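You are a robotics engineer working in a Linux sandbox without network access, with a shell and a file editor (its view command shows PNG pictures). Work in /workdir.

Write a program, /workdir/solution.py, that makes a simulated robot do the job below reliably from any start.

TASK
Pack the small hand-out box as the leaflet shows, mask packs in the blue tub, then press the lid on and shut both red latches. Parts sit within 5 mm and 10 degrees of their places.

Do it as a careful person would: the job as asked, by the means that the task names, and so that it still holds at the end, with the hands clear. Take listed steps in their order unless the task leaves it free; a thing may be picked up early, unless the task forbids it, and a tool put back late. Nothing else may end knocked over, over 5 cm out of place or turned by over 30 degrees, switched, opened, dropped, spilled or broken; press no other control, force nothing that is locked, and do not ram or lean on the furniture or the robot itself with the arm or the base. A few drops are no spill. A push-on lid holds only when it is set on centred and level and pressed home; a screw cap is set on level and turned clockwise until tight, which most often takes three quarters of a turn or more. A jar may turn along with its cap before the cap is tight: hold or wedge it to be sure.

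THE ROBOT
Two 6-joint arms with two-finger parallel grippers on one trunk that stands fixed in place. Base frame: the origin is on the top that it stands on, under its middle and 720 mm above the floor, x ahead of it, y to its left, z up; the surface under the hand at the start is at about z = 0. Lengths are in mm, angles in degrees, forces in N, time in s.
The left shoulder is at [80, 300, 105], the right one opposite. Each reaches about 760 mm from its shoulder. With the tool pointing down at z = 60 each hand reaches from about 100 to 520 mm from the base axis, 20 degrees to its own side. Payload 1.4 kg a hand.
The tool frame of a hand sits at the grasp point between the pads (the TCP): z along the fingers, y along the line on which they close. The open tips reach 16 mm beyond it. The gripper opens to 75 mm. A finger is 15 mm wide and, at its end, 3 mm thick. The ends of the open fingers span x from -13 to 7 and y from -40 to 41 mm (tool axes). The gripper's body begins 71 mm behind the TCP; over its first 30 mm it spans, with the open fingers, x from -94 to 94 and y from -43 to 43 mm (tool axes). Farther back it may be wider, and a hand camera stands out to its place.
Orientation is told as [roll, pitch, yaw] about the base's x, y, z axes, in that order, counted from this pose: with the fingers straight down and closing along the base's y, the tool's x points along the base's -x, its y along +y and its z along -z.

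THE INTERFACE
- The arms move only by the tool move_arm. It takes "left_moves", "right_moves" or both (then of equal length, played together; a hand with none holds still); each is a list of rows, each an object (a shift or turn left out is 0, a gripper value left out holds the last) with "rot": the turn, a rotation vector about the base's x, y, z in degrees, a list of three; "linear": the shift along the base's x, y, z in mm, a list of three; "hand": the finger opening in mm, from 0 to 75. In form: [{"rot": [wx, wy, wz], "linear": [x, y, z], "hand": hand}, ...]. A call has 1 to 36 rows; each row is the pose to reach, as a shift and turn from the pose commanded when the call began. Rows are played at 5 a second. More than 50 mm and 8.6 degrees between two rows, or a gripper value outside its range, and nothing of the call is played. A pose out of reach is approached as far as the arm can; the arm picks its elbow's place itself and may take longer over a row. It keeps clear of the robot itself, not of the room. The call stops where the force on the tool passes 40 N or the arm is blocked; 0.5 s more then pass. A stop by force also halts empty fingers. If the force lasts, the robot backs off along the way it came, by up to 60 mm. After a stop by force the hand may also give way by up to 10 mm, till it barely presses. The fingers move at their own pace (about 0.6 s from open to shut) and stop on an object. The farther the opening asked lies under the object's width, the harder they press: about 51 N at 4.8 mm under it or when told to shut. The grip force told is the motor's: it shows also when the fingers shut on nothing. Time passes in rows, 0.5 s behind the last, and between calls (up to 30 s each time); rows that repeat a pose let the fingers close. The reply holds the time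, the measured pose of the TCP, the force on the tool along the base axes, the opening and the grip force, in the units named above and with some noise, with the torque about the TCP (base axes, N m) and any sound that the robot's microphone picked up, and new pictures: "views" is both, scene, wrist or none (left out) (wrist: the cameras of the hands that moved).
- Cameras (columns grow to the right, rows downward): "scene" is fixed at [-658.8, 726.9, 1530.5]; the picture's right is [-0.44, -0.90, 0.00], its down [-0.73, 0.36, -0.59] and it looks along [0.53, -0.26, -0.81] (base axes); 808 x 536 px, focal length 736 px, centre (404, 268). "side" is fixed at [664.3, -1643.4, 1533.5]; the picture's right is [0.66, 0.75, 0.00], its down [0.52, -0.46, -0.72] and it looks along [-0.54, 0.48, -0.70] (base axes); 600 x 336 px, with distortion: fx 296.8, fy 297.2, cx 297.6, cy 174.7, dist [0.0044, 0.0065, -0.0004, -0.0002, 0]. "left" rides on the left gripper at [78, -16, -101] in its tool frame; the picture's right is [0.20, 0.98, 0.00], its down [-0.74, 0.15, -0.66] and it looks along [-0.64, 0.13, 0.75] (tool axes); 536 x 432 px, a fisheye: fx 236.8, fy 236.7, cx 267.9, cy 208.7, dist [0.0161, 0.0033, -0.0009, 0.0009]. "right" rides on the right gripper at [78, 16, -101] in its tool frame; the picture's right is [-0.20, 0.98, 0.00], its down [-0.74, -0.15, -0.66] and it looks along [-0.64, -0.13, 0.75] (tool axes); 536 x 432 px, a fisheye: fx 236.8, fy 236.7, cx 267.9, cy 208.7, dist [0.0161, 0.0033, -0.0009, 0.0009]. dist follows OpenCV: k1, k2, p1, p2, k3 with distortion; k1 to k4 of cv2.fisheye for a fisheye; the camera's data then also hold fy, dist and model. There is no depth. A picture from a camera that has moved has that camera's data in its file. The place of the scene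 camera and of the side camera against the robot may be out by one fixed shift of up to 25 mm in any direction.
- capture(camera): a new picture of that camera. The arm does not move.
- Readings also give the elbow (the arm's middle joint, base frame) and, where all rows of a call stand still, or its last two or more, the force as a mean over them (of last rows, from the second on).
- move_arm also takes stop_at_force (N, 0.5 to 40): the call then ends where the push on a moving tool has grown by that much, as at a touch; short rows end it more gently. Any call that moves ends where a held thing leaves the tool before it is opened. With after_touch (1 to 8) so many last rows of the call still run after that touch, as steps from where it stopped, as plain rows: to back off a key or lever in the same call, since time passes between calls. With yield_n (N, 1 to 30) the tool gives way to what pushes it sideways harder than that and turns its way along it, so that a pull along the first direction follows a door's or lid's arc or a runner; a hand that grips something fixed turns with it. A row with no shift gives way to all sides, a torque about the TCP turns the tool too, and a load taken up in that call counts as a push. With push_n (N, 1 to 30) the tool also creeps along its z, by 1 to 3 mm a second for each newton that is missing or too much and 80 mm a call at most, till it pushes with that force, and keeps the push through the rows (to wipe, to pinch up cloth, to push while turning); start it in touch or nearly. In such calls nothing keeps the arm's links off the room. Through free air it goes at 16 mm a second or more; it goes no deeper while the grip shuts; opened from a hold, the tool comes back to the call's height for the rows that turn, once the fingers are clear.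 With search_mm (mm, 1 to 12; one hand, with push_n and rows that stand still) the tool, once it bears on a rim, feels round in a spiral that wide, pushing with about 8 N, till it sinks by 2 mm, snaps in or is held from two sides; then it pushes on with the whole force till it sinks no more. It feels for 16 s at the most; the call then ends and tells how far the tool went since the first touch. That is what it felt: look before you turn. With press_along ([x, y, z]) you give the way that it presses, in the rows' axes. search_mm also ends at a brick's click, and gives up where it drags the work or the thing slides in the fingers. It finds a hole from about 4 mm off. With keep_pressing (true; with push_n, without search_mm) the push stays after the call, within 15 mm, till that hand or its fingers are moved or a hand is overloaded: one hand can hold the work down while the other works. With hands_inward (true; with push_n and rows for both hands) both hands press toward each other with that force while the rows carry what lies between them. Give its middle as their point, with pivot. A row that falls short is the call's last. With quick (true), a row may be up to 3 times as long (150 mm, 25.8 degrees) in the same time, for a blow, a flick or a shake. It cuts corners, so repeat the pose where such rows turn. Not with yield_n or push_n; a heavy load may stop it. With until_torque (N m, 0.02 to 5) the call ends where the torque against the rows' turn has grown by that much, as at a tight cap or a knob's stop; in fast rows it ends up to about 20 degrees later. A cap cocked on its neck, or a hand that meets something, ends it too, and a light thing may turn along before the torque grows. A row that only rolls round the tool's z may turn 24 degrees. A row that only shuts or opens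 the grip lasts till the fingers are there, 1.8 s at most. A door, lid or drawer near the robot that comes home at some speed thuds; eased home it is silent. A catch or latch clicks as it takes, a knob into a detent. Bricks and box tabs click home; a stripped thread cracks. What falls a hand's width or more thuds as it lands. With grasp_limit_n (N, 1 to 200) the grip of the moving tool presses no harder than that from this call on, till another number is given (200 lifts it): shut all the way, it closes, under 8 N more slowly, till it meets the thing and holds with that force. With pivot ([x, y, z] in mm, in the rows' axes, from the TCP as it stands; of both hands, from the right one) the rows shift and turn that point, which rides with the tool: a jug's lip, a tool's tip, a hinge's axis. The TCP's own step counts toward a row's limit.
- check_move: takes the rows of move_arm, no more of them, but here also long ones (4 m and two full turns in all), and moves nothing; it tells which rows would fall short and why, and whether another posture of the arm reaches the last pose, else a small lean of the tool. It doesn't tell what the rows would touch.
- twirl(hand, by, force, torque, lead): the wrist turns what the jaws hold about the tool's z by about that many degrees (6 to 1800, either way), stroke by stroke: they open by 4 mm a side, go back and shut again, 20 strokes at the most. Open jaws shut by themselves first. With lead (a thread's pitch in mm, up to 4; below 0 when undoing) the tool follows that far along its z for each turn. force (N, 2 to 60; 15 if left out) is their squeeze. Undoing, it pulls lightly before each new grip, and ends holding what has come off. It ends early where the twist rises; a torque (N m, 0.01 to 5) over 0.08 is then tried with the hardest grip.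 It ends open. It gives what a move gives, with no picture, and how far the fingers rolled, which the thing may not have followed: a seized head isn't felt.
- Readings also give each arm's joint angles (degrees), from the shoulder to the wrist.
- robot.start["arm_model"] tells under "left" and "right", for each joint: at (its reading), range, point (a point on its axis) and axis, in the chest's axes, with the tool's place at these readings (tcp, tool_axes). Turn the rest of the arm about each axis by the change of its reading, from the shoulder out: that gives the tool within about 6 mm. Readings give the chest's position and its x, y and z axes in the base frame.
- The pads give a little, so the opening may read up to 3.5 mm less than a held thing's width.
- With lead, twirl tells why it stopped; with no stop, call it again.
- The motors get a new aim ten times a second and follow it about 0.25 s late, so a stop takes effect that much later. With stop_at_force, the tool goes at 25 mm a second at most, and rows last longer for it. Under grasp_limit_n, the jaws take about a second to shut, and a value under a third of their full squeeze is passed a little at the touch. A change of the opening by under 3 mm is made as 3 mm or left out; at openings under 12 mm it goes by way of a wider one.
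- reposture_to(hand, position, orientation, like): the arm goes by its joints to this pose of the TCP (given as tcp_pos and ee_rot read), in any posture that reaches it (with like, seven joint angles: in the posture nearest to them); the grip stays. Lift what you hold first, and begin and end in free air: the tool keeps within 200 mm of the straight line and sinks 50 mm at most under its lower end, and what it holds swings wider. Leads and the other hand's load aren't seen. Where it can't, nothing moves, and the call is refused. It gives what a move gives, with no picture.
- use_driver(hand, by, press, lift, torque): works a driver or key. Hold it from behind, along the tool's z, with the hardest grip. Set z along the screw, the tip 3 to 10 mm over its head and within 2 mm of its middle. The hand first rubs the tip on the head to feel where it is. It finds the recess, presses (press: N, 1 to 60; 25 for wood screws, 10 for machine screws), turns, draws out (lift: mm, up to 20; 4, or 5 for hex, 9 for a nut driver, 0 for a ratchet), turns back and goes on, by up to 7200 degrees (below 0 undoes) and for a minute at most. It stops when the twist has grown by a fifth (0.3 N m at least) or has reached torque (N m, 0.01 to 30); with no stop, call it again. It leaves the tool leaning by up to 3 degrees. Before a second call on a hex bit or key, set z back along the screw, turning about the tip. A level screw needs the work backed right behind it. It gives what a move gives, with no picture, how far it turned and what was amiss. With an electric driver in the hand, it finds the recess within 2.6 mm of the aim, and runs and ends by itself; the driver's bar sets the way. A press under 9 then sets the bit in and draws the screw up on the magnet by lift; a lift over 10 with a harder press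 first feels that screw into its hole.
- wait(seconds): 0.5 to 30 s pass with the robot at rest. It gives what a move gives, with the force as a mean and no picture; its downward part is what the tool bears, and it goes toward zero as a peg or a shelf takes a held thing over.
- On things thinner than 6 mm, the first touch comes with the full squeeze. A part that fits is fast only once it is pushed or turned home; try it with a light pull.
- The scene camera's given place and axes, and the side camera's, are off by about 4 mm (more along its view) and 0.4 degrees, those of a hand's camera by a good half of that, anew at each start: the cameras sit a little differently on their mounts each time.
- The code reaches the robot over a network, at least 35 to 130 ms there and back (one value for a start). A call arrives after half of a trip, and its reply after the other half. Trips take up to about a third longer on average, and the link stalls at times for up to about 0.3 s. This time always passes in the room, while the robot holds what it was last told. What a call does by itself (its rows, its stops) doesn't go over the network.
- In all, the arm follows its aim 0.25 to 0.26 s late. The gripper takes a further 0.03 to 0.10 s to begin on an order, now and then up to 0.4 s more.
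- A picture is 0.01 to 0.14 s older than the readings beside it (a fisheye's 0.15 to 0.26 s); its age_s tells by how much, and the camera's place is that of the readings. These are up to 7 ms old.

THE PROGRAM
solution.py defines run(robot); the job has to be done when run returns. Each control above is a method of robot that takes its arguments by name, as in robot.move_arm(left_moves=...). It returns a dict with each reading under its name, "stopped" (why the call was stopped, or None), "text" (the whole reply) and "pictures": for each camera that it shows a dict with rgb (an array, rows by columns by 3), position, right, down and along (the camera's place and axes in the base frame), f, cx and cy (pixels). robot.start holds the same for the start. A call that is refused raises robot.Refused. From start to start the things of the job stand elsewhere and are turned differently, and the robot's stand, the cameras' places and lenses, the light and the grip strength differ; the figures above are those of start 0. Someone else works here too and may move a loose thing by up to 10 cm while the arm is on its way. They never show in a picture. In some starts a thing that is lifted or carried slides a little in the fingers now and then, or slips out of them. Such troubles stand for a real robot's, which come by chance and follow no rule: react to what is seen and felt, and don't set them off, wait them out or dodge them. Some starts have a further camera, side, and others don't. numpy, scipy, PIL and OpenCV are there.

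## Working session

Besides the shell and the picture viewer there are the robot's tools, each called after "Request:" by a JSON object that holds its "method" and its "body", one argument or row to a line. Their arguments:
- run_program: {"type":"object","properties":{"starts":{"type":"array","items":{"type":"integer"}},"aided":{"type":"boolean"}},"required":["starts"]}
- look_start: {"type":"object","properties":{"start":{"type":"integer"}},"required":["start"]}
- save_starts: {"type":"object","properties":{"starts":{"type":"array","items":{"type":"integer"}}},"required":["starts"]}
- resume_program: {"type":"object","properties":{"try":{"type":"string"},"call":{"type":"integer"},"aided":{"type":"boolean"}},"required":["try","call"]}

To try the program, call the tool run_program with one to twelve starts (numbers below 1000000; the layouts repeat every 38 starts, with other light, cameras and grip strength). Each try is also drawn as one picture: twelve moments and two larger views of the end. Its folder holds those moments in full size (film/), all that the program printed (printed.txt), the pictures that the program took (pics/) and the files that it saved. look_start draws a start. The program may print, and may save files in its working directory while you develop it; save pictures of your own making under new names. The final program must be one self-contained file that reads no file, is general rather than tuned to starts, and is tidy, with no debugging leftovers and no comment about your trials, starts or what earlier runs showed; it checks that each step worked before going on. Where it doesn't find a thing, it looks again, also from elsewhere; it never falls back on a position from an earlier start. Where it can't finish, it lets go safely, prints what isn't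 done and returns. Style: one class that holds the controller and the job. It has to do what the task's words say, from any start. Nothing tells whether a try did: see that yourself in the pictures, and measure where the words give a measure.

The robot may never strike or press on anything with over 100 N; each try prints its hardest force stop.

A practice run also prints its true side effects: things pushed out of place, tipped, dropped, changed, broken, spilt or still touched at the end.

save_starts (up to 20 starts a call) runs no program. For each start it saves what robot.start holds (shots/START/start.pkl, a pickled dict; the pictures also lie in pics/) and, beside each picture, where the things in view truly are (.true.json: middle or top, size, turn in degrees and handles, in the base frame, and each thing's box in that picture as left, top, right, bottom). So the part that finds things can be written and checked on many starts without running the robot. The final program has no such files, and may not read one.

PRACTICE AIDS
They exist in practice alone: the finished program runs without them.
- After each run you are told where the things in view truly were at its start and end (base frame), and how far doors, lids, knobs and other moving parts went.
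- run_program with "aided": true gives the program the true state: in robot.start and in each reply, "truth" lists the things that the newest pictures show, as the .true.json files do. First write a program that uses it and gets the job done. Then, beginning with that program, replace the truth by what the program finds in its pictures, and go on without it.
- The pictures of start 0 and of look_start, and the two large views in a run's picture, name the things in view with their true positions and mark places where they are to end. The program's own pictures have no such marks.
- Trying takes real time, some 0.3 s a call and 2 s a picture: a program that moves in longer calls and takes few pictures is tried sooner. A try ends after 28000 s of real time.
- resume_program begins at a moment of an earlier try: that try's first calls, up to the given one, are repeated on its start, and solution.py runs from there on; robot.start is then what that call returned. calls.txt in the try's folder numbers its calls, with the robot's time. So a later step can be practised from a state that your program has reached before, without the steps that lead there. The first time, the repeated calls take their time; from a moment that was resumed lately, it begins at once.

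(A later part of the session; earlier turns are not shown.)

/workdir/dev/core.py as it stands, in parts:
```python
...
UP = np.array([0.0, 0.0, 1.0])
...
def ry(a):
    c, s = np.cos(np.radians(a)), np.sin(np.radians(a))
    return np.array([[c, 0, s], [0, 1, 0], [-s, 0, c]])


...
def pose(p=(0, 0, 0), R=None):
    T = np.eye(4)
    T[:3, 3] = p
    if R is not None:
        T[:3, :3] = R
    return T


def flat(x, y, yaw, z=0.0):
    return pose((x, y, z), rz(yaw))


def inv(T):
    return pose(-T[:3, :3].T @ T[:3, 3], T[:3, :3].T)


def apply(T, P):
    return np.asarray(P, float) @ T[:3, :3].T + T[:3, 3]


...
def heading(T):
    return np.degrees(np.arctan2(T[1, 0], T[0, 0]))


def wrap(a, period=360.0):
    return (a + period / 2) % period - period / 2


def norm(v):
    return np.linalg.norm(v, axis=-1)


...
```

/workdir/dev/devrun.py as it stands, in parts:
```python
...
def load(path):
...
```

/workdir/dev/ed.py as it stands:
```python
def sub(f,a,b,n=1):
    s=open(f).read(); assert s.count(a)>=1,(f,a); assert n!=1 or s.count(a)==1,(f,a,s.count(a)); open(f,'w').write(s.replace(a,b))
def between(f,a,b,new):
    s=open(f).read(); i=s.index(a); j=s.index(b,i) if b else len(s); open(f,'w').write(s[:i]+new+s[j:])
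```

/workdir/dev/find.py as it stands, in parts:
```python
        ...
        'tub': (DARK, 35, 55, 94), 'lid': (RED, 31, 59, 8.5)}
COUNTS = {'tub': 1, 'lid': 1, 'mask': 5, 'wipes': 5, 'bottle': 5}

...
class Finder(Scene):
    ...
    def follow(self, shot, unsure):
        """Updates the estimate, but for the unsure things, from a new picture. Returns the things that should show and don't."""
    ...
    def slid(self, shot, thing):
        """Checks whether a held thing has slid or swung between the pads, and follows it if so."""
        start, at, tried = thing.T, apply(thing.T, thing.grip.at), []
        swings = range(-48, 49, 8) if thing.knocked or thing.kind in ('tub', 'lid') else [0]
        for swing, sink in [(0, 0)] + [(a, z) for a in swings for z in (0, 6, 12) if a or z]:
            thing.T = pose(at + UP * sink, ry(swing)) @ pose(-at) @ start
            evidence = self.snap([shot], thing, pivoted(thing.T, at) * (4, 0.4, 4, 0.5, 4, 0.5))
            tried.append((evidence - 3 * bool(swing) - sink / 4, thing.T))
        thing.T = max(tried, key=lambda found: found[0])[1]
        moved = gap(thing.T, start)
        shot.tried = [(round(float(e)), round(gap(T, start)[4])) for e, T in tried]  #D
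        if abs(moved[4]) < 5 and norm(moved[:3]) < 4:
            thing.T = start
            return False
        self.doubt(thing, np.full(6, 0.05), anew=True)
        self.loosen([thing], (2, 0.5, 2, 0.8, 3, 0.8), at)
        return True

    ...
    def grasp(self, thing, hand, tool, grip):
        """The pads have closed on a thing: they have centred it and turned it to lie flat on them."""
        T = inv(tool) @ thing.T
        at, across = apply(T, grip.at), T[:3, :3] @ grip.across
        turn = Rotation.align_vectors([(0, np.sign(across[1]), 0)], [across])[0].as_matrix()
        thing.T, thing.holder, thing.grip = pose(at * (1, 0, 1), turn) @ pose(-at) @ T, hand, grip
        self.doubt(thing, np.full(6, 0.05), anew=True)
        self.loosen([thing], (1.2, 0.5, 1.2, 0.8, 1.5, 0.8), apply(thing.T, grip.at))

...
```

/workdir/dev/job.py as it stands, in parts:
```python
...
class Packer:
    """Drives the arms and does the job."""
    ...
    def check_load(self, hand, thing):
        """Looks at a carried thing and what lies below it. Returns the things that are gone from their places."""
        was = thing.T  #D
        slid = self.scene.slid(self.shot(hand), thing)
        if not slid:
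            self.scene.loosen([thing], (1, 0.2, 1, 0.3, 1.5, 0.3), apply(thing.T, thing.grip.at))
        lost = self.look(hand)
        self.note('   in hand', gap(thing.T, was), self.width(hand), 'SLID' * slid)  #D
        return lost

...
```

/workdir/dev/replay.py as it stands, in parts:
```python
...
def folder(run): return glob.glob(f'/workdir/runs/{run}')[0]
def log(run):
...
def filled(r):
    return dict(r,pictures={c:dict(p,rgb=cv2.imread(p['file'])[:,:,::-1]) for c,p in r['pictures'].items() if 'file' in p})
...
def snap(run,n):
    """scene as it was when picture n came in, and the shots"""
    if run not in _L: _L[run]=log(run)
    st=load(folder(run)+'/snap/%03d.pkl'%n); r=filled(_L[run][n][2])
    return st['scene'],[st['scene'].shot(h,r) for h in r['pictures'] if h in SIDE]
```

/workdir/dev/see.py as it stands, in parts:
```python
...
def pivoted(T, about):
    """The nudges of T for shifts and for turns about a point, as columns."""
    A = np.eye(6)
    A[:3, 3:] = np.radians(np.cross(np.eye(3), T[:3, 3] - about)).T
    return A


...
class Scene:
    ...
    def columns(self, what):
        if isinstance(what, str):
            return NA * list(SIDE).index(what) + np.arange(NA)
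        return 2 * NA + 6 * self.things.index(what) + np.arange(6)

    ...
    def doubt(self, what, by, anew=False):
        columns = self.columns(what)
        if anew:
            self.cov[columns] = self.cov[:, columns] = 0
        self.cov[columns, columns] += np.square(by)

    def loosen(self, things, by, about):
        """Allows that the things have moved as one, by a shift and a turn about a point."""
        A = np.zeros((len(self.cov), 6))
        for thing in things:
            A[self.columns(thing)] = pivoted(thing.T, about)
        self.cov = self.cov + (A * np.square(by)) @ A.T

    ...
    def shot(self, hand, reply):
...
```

View /workdir/v/a.png

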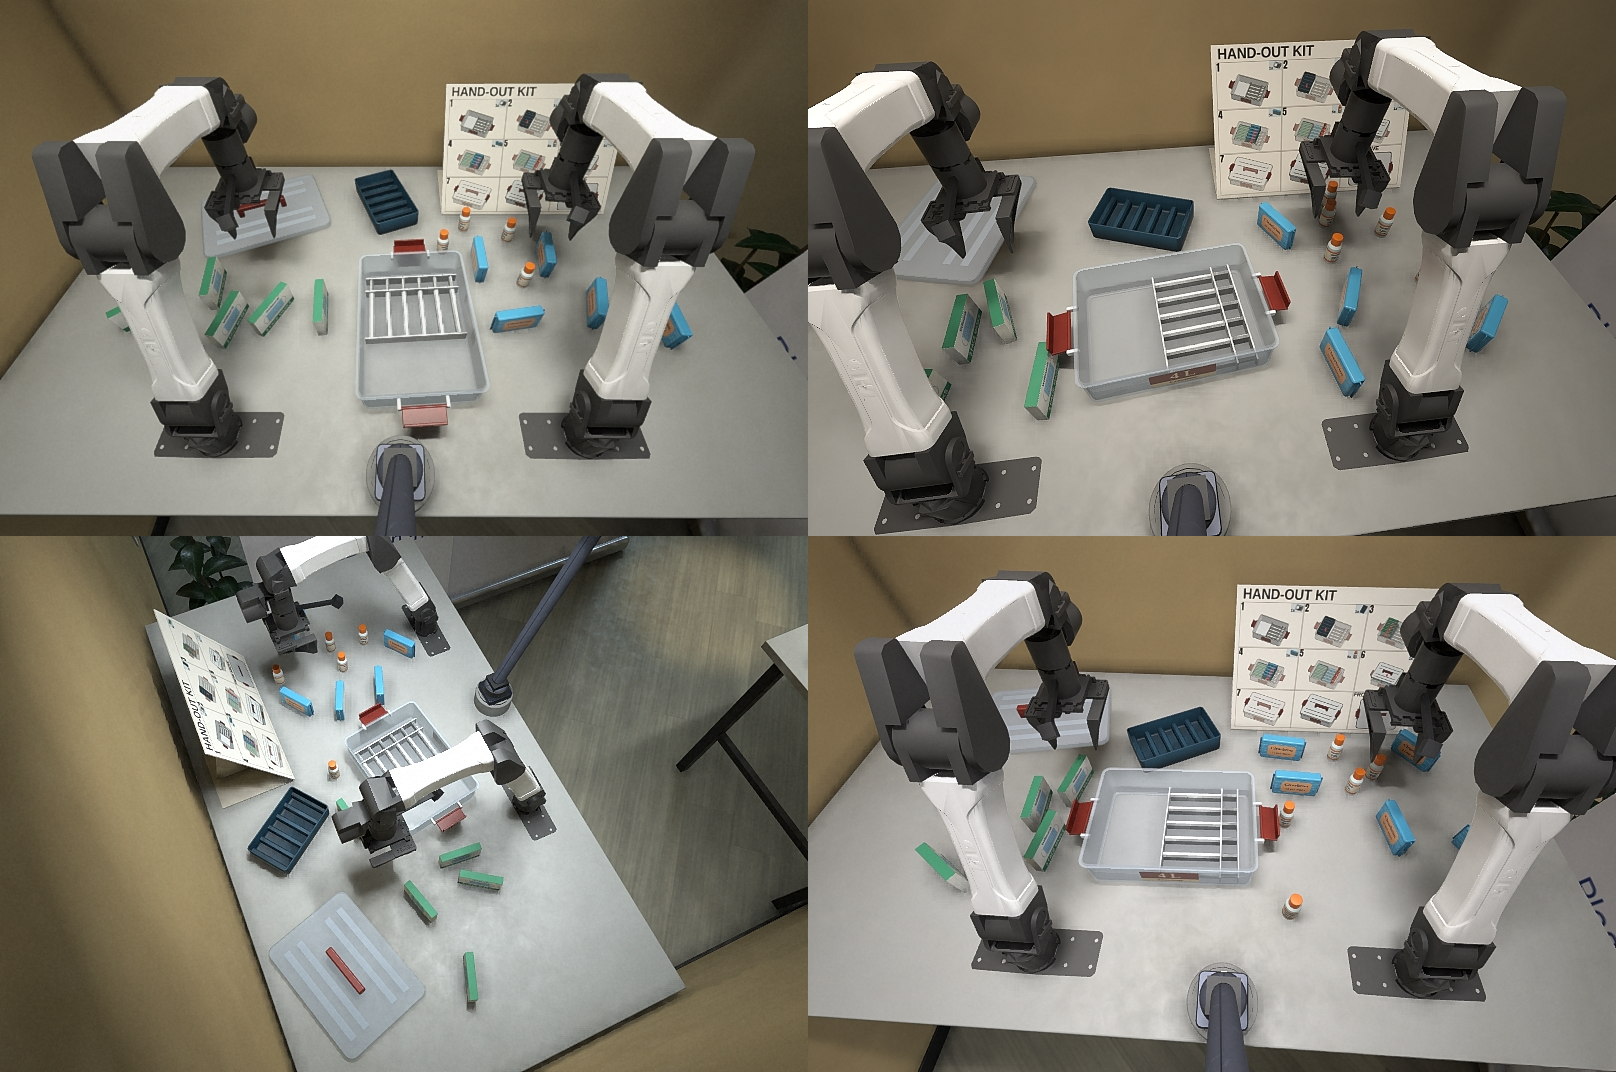

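```bash
cd /workdir/dev; cat > t31.py <<'E'
from replay import *
# true in-hand offset (thing's axes of nominal grip) at each look with a load
for run in sys.argv[1:]:
  L=log(run); last=None
  for n in L:
    if not L[n][2]['pictures'] or not os.path.exists(folder(run)+'/snap/%03d.pkl'%n): continue
    st=load(folder(run)+'/snap/%03d.pkl'%n)
    sc=st['scene']
    held=[t for t in sc.things if t.holder and t.kind in ('mask','wipes','bottle')]
    truth=L[n][2].get('truth') or []
    box=[t for t in truth if 'box' in t['name']]
    if not held or not box: continue
    t=held[0]; r=filled(L[n][2]); s=sc.shot(t.holder,r); prior=t.T
    B0=[x for x in sc.things if x.kind=='box'][0]
    sc.loosen([B0]+[x for x in sc.things if x.packed],(1,1,0,0,0,.3),B0.T[:3,3])
    sc.follow(s,[t]); B=B0.T
    Bt=flat(*box[0]['centre'][:2],heading(B)+wrap(box[0]['yaw']-heading(B),180))
    tool=inv(B)@s.tool; m=(0,0,33 if t.kind=='bottle' else 28)
    mid=apply(tool@prior,m); tt=min(truth,key=lambda x:norm(apply(inv(Bt),x['centre'])-mid))
    c=apply(inv(tool),apply(inv(Bt),tt['centre']))
    if norm(c-apply(prior,m))>30: continue
    print(run[-6:],n,t.kind,t.holder[0],'true-nominal',(c-apply(inv(t.grip.G),m)).round(1),'true-prior',(c-apply(prior,m)).round(1),'down',(s.tool[:3,:3].T@-UP).round(1),'tilt',tt['tilt'])
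E
python3 t31.py 022_start3 023_start22 | cut -c1-140
```

```text
start3 56 mask l true-nominal [-0.4  0.5  3.5] true-prior [-0.6  0.5  4.5] down [ 0.1 -0.   1. ] tilt 3
start3 57 mask l true-nominal [-0.4  0.7  3.1] true-prior [-1.9  0.9  2.2] down [ 0.1 -0.   1. ] tilt 1
start3 60 mask l true-nominal [ 0.2 -0.1  2.9] true-prior [-1.4  0.1  1.9] down [0.1 0.  1. ] tilt 0
start3 68 mask l true-nominal [ 0.1 -0.  -1.4] true-prior [-0.  -0.   0.2] down [ 0.1 -0.   1. ] tilt 1
start3 69 mask l true-nominal [ 0.   0.1 -1.4] true-prior [-0.7  0.   0.9] down [0.1 0.  1. ] tilt 1
start3 72 mask l true-nominal [ 0.1 -0.4 -2.1] true-prior [-1.  -0.5  0.5] down [0.1 0.  1. ] tilt 0
start3 82 mask l true-nominal [ 0.7 -0.1  2.3] true-prior [ 0.6 -0.1  1.5] down [0.1 0.  1. ] tilt 1
start3 83 mask l true-nominal [0.5 0.1 2.6] true-prior [-0.9  0.1  1.6] down [0.1 0.  1. ] tilt 0
start3 86 mask l true-nominal [0.3 0.1 1.8] true-prior [-1.4  0.1  1.2] down [0.2 0.  1. ] tilt 0
start3 94 mask l true-nominal [-0.6 -0.5  1.5] true-prior [-0.  -0.5  0.7] down [-0. -0.  1.] tilt 1
start3 95 mask l true-nominal [-0.2 -0.3  0.7] true-prior [-0.3 -0.1 -0.7] down [-0.  0.  1.] tilt 1
start3 98 mask l true-nominal [-0.6  0.4  1.2] true-prior [-1.   0.6 -0.5] down [ 0. -0.  1.] tilt 1
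start3 106 mask l true-nominal [ 2.2 -0.9 -0.8] true-prior [ 2.  -0.9 -0.6] down [ 0.1 -0.   1. ] tilt 1
start3 107 mask l true-nominal [ 2.3 -1.1 -0.6] true-prior [ 2.3 -1.  -0. ] down [ 0.1 -0.   1. ] tilt 1
start3 110 mask l true-nominal [ 1.8 -0.7 -0.9] true-prior [ 1.6 -0.6 -0.2] down [0.1 0.  1. ] tilt 0
start3 119 wipes r true-nominal [-0.9  0.8  0.6] true-prior [-0.8  0.8  1. ] down [0.1 0.  1. ] tilt 1
start3 120 wipes r true-nominal [-1.2  0.6  0. ] true-prior [-1.   0.7  0.9] down [-0.1 -0.   1. ] tilt 12
start3 126 wipes r true-nominal [-1.5  0.9  0.6] true-prior [-1.3  1.1  1.5] down [ 0.1 -0.   1. ] tilt 0
start3 134 wipes r true-nominal [-0.7  0.8  3.5] true-prior [-1.3  0.8  4.3] down [0. 0. 1.] tilt 2
start3 135 wipes r true-nominal [-0.6  2.   4.1] true-prior [ 7.2  2.4 11. ] down [-0. -0.  1.] tilt 1
start3 136 wipes r true-nominal [-0.1  1.8  3.2] true-prior [ 7.   2.4 10.3] down [ 0. -0.  1.] tilt 2
start3 149 wipes l true-nominal [-7.7 -0.5  2. ] true-prior [-8.5 -0.5  1.8] down [ 0.1 -0.   1. ] tilt 1
start3 150 wipes l true-nominal [-7.6 -1.1  0.5] true-prior [ 3.9 -0.8 -3.5] down [0.2 0.  1. ] tilt 6
start3 151 wipes l true-nominal [-8.  -1.2  0.6] true-prior [ 3.2 -0.8 -3.7] down [ 0.1 -0.   1. ] tilt 1
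start3 164 wipes r true-nominal [-0.5  0.7 -1. ] true-prior [-1.   0.7 -0.3] down [0. 0. 1.] tilt 3
start3 165 wipes r true-nominal [-0.4  1.6 -0.6] true-prior [-0.4  2.4 -0.4] down [ 0.2 -0.   1. ] tilt 11
start3 170 wipes r true-nominal [ 0.2  1.2 -1.1] true-prior [ 1.1  1.8 -1.7] down [-0. -0.  1.] tilt 2
start3 178 wipes r true-nominal [1.1 1.  0.5] true-prior [ 0.2  1.  -0.1] down [0.1 0.  1. ] tilt 2
start3 179 wipes r true-nominal [1.3 0.8 0.4] true-prior [ 0.3  0.7 -0.6] down [ 0.3 -0.   0.9] tilt 11
start3 184 wipes r true-nominal [ 0.7  1.5 -0.2] true-prior [-0.9  1.5 -1.5] down [ 0.1 -0.   1. ] tilt 1
start3 192 wipes r true-nominal [-1.1  1.7 -0.4] true-prior [-1.4  1.7 -0.3] down [0.2 0.  1. ] tilt 1
start3 193 wipes r true-nominal [-0.6  1.   0.7] true-prior [0.4 0.9 0.5] down [0.1 0.  1. ] tilt 10
start3 198 wipes r true-nominal [-0.9  1.   0.5] true-prior [0.2 0.9 0.6] down [ 0.2 -0.   1. ] tilt 1
start3 208 wipes l true-nominal [-0.1  0.9  7.7] true-prior [1.9 0.9 6.9] down [ 0.1 -0.   1. ] tilt 6
start3 209 wipes l true-nominal [0.5 0.4 6.9] true-prior [9.6 0.2 2.2] down [-0. -0.  1.] tilt 4
start3 210 wipes l true-nominal [ 1.1 -1.5 10. ] true-prior [ 2.7 -1.8  1.7] down [0.4 0.  0.9] tilt 26
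start3 223 wipes l true-nominal [ 0.8 -0.4 -0.3] true-prior [ 1.4 -0.4  0.4] down [0. 0. 1.] tilt 1
start3 224 wipes l true-nominal [ 1.5 -0.9 -0. ] true-prior [ 2.2 -0.6 -0.7] down [0.2 0.  1. ] tilt 10
start3 230 wipes l true-nominal [ 7.  -0.8 -5.6] true-prior [ 6.9 -0.9 -5.1] down [0.3 0.  1. ] tilt 6
start3 231 wipes l true-nominal [ 8.  -0.  -5.4] true-prior [ 2.  -0.6 -1.1] down [0.5 0.  0.8] tilt 7
start3 239 wipes l true-nominal [ 6.9 -1.  -5.5] true-prior [-0.9 -1.8 -1.4] down [0.4 0.  0.9] tilt 2
start3 248 bottle r true-nominal [0.1 1.4 2. ] true-prior [-0.6  1.4  1.9] down [0.1 0.1 1. ] tilt 4
start3 249 bottle r true-nominal [0.5 1.  1.9] true-prior [-1.   1.   0.9] down [ 0.1 -0.   1. ] tilt 1
start3 252 bottle r true-nominal [-0.2  1.4  2.5] true-prior [-1.6  1.4  1.4] down [0.1 0.  1. ] tilt 1
start3 272 bottle r true-nominal [0.4 1.3 3.7] true-prior [-0.5  1.3  3.7] down [0.2 0.  1. ] tilt 1
start3 273 bottle r true-nominal [0.2 1.9 2.7] true-prior [-1.1  1.8  1.5] down [ 0.2 -0.   1. ] tilt 1
start3 276 bottle r true-nominal [0.5 1.8 2.7] true-prior [-0.8  1.7  1.5] down [0.2 0.  1. ] tilt 1
start3 284 bottle r true-nominal [0.3 0.7 0.8] true-prior [0.  0.7 1.3] down [0.2 0.  1. ] tilt 1
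start3 285 bottle r true-nominal [ 0.3  1.2 -0.3] true-prior [ 0.9  1.1 -0.1] down [0.2 0.  1. ] tilt 1
start3 288 bottle r true-nominal [0.3 0.9 0.4] true-prior [1.2 0.9 0.2] down [0.2 0.  1. ] tilt 1
start3 296 bottle r true-nominal [0.6 1.8 4. ] true-prior [-0.6  1.8  2.4] down [0.5 0.  0.9] tilt 1
start3 297 bottle r true-nominal [0.1 1.3 4.2] true-prior [-1.3  1.1  1.3] down [ 0.5 -0.   0.9] tilt 1
start3 300 bottle r true-nominal [-0.5  1.1  5. ] true-prior [-2.   0.8  2.6] down [ 0.5 -0.   0.9] tilt 1
tart22 39 mask l true-nominal [-1.3 -1.  -2. ] true-prior [-1.4 -1.  -0.2] down [ 0.1 -0.   1. ] tilt 1
tart22 40 mask l true-nominal [-0.8 -0.8 -2.4] true-prior [-1.8 -0.9  0. ] down [ 0.1 -0.   1. ] tilt 1
tart22 51 mask l true-nominal [-1.2  0.1  0.1] true-prior [-1.5  0.1  0.5] down [0.1 0.  1. ] tilt 1
tart22 52 mask l true-nominal [-1.2  0.3 -1. ] true-prior [-2.6  0.2 -0.2] down [ 0.1 -0.   1. ] tilt 0
tart22 63 mask l true-nominal [-0.7 -0.4 -0.4] true-prior [-0.8 -0.4 -0.5] down [-0. -0.  1.] tilt 0
tart22 64 mask l true-nominal [-0.4 -0.2 -0.5] true-prior [-1.2 -0.2 -0.3] down [-0.  0.  1.] tilt 0
tart22 79 mask l true-nominal [-0.2 -0.1 -2.2] true-prior [-1.9 -0.1 -0.5] down [0.1 0.  1. ] tilt 1
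tart22 80 mask l true-nominal [-0.4 -0.1 -1.7] true-prior [-2.6 -0.2  0.9] down [ 0.1 -0.   1. ] tilt 0
tart22 91 mask l true-nominal [-0.9 -0.3  0. ] true-prior [-0.2 -0.3 -0.3] down [0.1 0.  1. ] tilt 3
tart22 92 mask l true-nominal [-1.7 -1.1 -0.4] true-prior [-2.7 -1.2 -0.2] down [0.1 0.  1. ] tilt 1
tart22 105 wipes r true-nominal [-1.8  1.2 -1.5] true-prior [-1.2  1.2 -0.1] down [0.3 0.  1. ] tilt 11
tart22 106 wipes r true-nominal [-1.9  1.  -2.3] true-prior [-0.9  0.9 -1.1] down [0.3 0.  0.9] tilt 12
tart22 123 wipes r true-nominal [-0.1  0.5 -0.1] true-prior [-0.4  0.5  0.8] down [0.3 0.  1. ] tilt 11
tart22 124 wipes r true-nominal [ 0.5  1.3 -0.8] true-prior [1.  1.5 0.3] down [0.3 0.  1. ] tilt 11
tart22 137 wipes r true-nominal [-1.5  0.2  0.4] true-prior [-0.6  0.2  0.6] down [0.3 0.  1. ] tilt 11
tart22 138 wipes r true-nominal [-1.9 -0.  -0. ] true-prior [-0.5  0.2  0.1] down [ 0.3 -0.   0.9] tilt 12
tart22 151 wipes r true-nominal [-1.6  0.2 -1.4] true-prior [-2.7  0.2 -0.1] down [0.3 0.  1. ] tilt 11
tart22 152 wipes r true-nominal [-1.3  0.8 -1.4] true-prior [-0.7  0.6  0.4] down [0.3 0.  1. ] tilt 11
tart22 165 wipes r true-nominal [-0.  -0.4 -0.5] true-prior [-0.7 -0.4 -0.3] down [0.3 0.  0.9] tilt 11
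tart22 166 wipes r true-nominal [ 0.1  0.5 -0.5] true-prior [-0.3  0.5 -0.6] down [0.3 0.  0.9] tilt 11
tart22 191 bottle r true-nominal [0.3 0.8 3.9] true-prior [-0.4  0.8  3.2] down [ 0.1 -0.   1. ] tilt 1
tart22 192 bottle r true-nominal [0.1 0.5 3.3] true-prior [-0.7  0.4  2.1] down [ 0.1 -0.   1. ] tilt 0
tart22 203 bottle r true-nominal [1.1 0.6 2.6] true-prior [-0.   0.6  2. ] down [0.2 0.  1. ] tilt 1
tart22 204 bottle r true-nominal [1.  0.6 1.5] true-prior [ 1.5  0.7 -5.1] down [ 0.2 -0.   1. ] tilt 0
tart22 215 bottle r true-nominal [2.6 0.7 1.1] true-prior [0.4 0.7 1.3] down [ 0.2 -0.   1. ] tilt 1
tart22 216 bottle r true-nominal [3.8 0.4 2.5] true-prior [ 3.9  0.4 -3.9] down [0.3 0.  1. ] tilt 1
tart22 220 bottle r true-nominal [2.4 0.4 2. ] true-prior [ 2.7  0.3 -4.7] down [ 0.3 -0.   1. ] tilt 2
tart22 221 bottle r true-nominal [2.6 0.9 1.8] true-prior [ 2.7  0.8 -4.6] down [ 0.3 -0.   1. ] tilt 3
tart22 222 bottle r true-nominal [2.1 0.3 0.8] true-prior [ 2.4  0.2 -5.5] down [0.3 0.  1. ] tilt 1
tart22 233 bottle r true-nominal [-0.5  0.7  3.2] true-prior [-2.4  0.7  0.6] down [0.4 0.  0.9] tilt 1
tart22 234 bottle r true-nominal [ 0.3 -0.1  3.2] true-prior [ 1.2  0.  -2. ] down [0.4 0.  0.9] tilt 1
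```

```bash
cd /workdir/dev; python3 - <<'E'
from ed import *
sub('find.py',"""        start, at, tried = thing.T, apply(thing.T, thing.grip.at), []
        swings = range(-48, 49, 8) if thing.knocked or thing.kind in ('tub', 'lid') else [0]
        for swing, sink in [(0, 0)] + [(a, z) for a in swings for z in (0, 6, 12) if a or z]:
            thing.T = pose(at + UP * sink, ry(swing)) @ pose(-at) @ start
            evidence = self.snap([shot], thing, pivoted(thing.T, at) * (4, 0.4, 4, 0.5, 4, 0.5))
""","""        start, at, tried = thing.T, apply(thing.T, thing.grip.at), []
        free = thing.knocked or thing.kind in ('tub', 'lid')
        play = np.array((4, 0.4, 4, 0.5, 4, 0.5) if free else PLAY[0])
        for swing, sink in [(0, 0)] + [(a, z) for a in (range(-48, 49, 8) if free else [0]) for z in (0, 6, 12) if a or z]:
            thing.T = pose(at + UP * sink, ry(swing)) @ pose(-at) @ start
            evidence = self.snap([shot], thing, pivoted(thing.T, at) * play)
""")
sub('find.py',"self.loosen([thing], (2, 0.5, 2, 0.8, 3, 0.8), at)","self.loosen([thing], play * (0.6, 1.2, 0.6, 1.5, 0.7, 1.5), at)")
sub('find.py',"self.loosen([thing], (1.2, 0.5, 1.2, 0.8, 1.5, 0.8), apply(thing.T, grip.at))","self.loosen([thing], PLAY[1], apply(thing.T, grip.at))")
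sub('find.py',"COUNTS = {","PLAY = [(1, 0.3, 4, 0.4, 2, 0.4), (0.8, 0.4, 2, 0.5, 1, 0.5), (0.2, 0.1, 1.5, 0.2, 0.8, 0.2)]\nCOUNTS = {")
sub('job.py',"(1, 0.2, 1, 0.3, 1.5, 0.3), apply","PLAY[2], apply")
E
cat > t32.py <<'E'
from replay import *
import cv2; cv2.imwrite=lambda *a:None
seqs=[]
for run in ('022_start3','023_start22'):
  L=log(run); cur=None
  for n in L:
    if L[n][1].get('grasp_limit_n'): cur=[]; seqs.append((run,L,cur))
    if not L[n][2]['pictures'] or not os.path.exists(folder(run)+'/snap/%03d.pkl'%n): continue
    st=load(folder(run)+'/snap/%03d.pkl'%n)
    if cur is not None and [t for t in st['scene'].things if t.holder and t.kind in ('mask','wipes','bottle')] and len(cur)<2 and any('box' in t['name'] for t in L[n][2]['truth']): cur.append(n)
def trial(P):
  PLAY[:]=P; out={}
  for run,L,ns in seqs:
    T=None; errs=[]
    for n in ns:
      st=load(folder(run)+'/snap/%03d.pkl'%n); sc=st['scene']; t=[t for t in sc.things if t.holder][0]
      if t.knocked: break
      c=sc.columns(t); sc.doubt(t,np.full(6,.05),anew=True)
      if T is None: sc.loosen([t],PLAY[1],apply(t.T,t.grip.at))
      else: t.T=T; sc.cov[np.ix_(c,c)]=C
      class R(Logged):
        def __init__(s): s.calls=n
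        def write(s,*w):
            if 'ERR' in w[0]: errs.append(w[2])
      job=Packer.__new__(Packer); job.__dict__.update(st,robot=R(),reply=filled(L[n][2]))
      job.check_load(t.holder,t); c=sc.columns(t); T,C=t.T,sc.cov[np.ix_(c,c)]
    if errs and norm(errs[-1])<20: out.setdefault(t.kind,[]).append(errs[-1])
  for k,v in out.items(): v=np.array(v); print(k,len(v),'rms',np.sqrt((v**2).mean(0)).round(2).tolist(),'max',np.abs(v).max(0),v[:,0])
for P in ([(4,.4,4,.5,4,.5),(1.2,.5,1.2,.8,1.5,.8),(1,.2,1,.3,1.5,.3)],[(1,.3,4,.4,2,.4),(.8,.4,2,.5,1,.5),(.2,.1,1.5,.2,.8,.2)],[(.4,.2,4,.3,1,.3),(.4,.2,2,.3,.6,.3),(.1,.05,1.5,.1,.4,.1)]):
  print(P); trial(P)
E
time python3 t32.py
```

```text
[(4, 0.4, 4, 0.5, 4, 0.5), (1.2, 0.5, 1.2, 0.8, 1.5, 0.8), (1, 0.2, 1, 0.3, 1.5, 0.3)]
mask 10 rms [2.25, 0.64, 1.01] max [3.4 1.2 1.8] [-2.2 -1.2 -1.5 -0.7  2.1 -2.7 -2.9 -1.2 -2.9 -3.4]
wipes 13 rms [2.3, 1.51, 1.51] max [7.  3.2 3.3] [ 1.  -7.   2.2 -0.2 -0.2 -0.3  3.4  1.   0.4 -0.6 -0.2 -0.6 -0.6]
bottle 8 rms [2.46, 1.73, 2.93] max [5.4 4.3 5.1] [ 0.9 -1.   1.1  1.2 -0.8  3.2  5.4  2. ]
[(1, 0.3, 4, 0.4, 2, 0.4), (0.8, 0.4, 2, 0.5, 1, 0.5), (0.2, 0.1, 1.5, 0.2, 0.8, 0.2)]
mask 10 rms [1.81, 0.64, 0.91] max [2.8 1.2 1.4] [-1.5 -1.  -0.8 -0.4  2.  -2.1 -2.4 -0.9 -2.8 -2.4]
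wipes 13 rms [2.27, 1.31, 1.58] max [7.2 2.4 2.8] [ 0.8  1.1 -7.2 -0.8 -1.  -0.2  2.7  1.7 -0.5  0.2 -0.1 -1.   0.3]
bottle 8 rms [1.0, 0.89, 0.76] max [2.1 1.7 1.1] [ 0.2  0.7  1.   1.3 -0.5  0.2  2.1 -0.1]
[(0.4, 0.2, 4, 0.3, 1, 0.3), (0.4, 0.2, 2, 0.3, 0.6, 0.3), (0.1, 0.05, 1.5, 0.1, 0.4, 0.1)]
mask 10 rms [1.32, 0.63, 1.03] max [2.5 1.2 2. ] [-1.  -0.6 -0.1 -0.   2.  -1.1 -1.7 -0.7 -2.5 -1.1]
wipes 13 rms [2.28, 1.25, 4.14] max [ 7.5  2.3 14.1] [ 0.9  1.1 -7.5  0.3 -0.6  0.2  1.9  1.5 -0.5  0.3 -0.5 -1.6  0.1]
bottle 8 rms [0.99, 0.88, 1.23] max [1.4 1.8 2.1] [ 0.3  0.8  1.2  1.3 -0.6  0.1  1.3 -1.4]
real	1m29.810s
user	2m36.481s
sys	0m2.503s
```

```bash
cd /workdir/dev; cat /workdir/runs/02[123]_*/notes.txt | grep " look " | grep -o -E "bo0\.[0-9]+/[0-9]{3}|bo0\.[0-9]+/[6-9][0-9]" | sed 's/bo//' | sort -n | head -30 | tr '\n' ' '; echo; grep -c LOST /workdir/runs/0*/notes.txt | grep -v ":0"; grep -h LOST /workdir/runs/02*/notes.txt | cut -c1-150 | head -20
```

```text
0.39/113 0.40/149 0.43/195 0.44/278 0.44/63 0.45/250 0.45/81 0.50/78 0.51/175 0.51/62 0.54/129 0.54/233 0.55/125 0.55/134 0.55/240 0.55/70 0.56/107 0.56/71 0.57/225 0.57/253 0.58/131 0.58/185 0.58/235 0.58/247 0.59/116 0.59/146 0.60/117 0.60/248 0.61/101 0.61/168 
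/workdir/runs/010_start0/notes.txt:6
/workdir/runs/019_start11/notes.txt:3
/workdir/runs/019_start3/notes.txt:47
/workdir/runs/020_start3/notes.txt:2
/workdir/runs/020_start9/notes.txt:5
/workdir/runs/021_start6/notes.txt:1
/workdir/runs/022_start3/notes.txt:4
/workdir/runs/022_start9/notes.txt:6
/workdir/runs/023_start22/notes.txt:2
/workdir/runs/023_start9/notes.txt:6
198 550 look [-0.   0.  -0.1 -0.  -0.  -0. ] bo0.67/144 wi*0.70/22 LOST
218 623 look [ 0.   0.   0.1 -0.   0.   0. ] bo0.88/123 LOST
167 494 look [ 0.  -0.1 -0.1  0.  -0.   0. ] bo0.79/223 li0.60/116 wi0.51/37 LOST
236 686 look [-0.  -0.1 -0.1  0.1 -0.  -0. ] bo0.68/254 wi0.58/75 bo*0.72/44 LOST
237 690 look [ 0.  -0.1 -0.   0.1 -0.   0. ] bo0.61/266 wi0.52/96 bo*0.74/44 LOST
242 702 look [-0. -0.  0.  0.  0. -0.] bo0.62/268 wi0.51/100 LOST
291 805 look [ 0.  -0.   0.   0.1 -0.  -0. ] li0.90/420 LOST
31 108 look [-0.1  0.   0.1 -0.  -0.  -0. ] bo0.84/215 bo0.49/36 LOST
184 554 look [-0. -0. -0.  0. -0.  0.] bo0.73/279 wi*0.66/29 LOST
210 635 look [ 0.   0.1  0.  -0.   0.  -0. ] bo0.54/129 ma0.57/115 wi*0.74/24 LOST
239 708 look [-0.   0.1  0.  -0.   0.  -0. ] bo0.39/113 bo0.54/15 wi*0.91/15 LOST
241 713 look [ 0.   0.  -0.1 -0.  -0.  -0. ] bo0.59/146 LOST
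194 559 look [ 0.   0.   0.1 -0.   0.  -0. ] wi0.55/50 LOST
201 580 look [-0.1  0.   0.  -0.  -0.  -0. ] bo0.73/120 li0.33/48 wi*0.62/15 LOST
310 873 look [0. 0. 0. 0. 0. 0.] bo0.57/253 wi0.51/111 bo*0.79/38 LOST
313 881 look [-0.  -0.   0.1 -0.  -0.  -0. ] bo0.45/250 wi0.33/137 bo*0.80/18 LOST
315 890 look [-0.  -0.  -0.3  0.2  0.1  0. ] bo0.40/149 tu0.54/45 bo*0.59/38 LOSTLOST
320 899 look [0.  0.1 0.  0.  0.  0. ] tu0.54/50 LOSTLOST
59 196 look [-0.1  0.   0.1  0.  -0.   0. ] bo0.85/117 LOST
113 354 look [-0.1  0.   0.1 -0.  -0.   0. ] bo0.84/238 LOST
```

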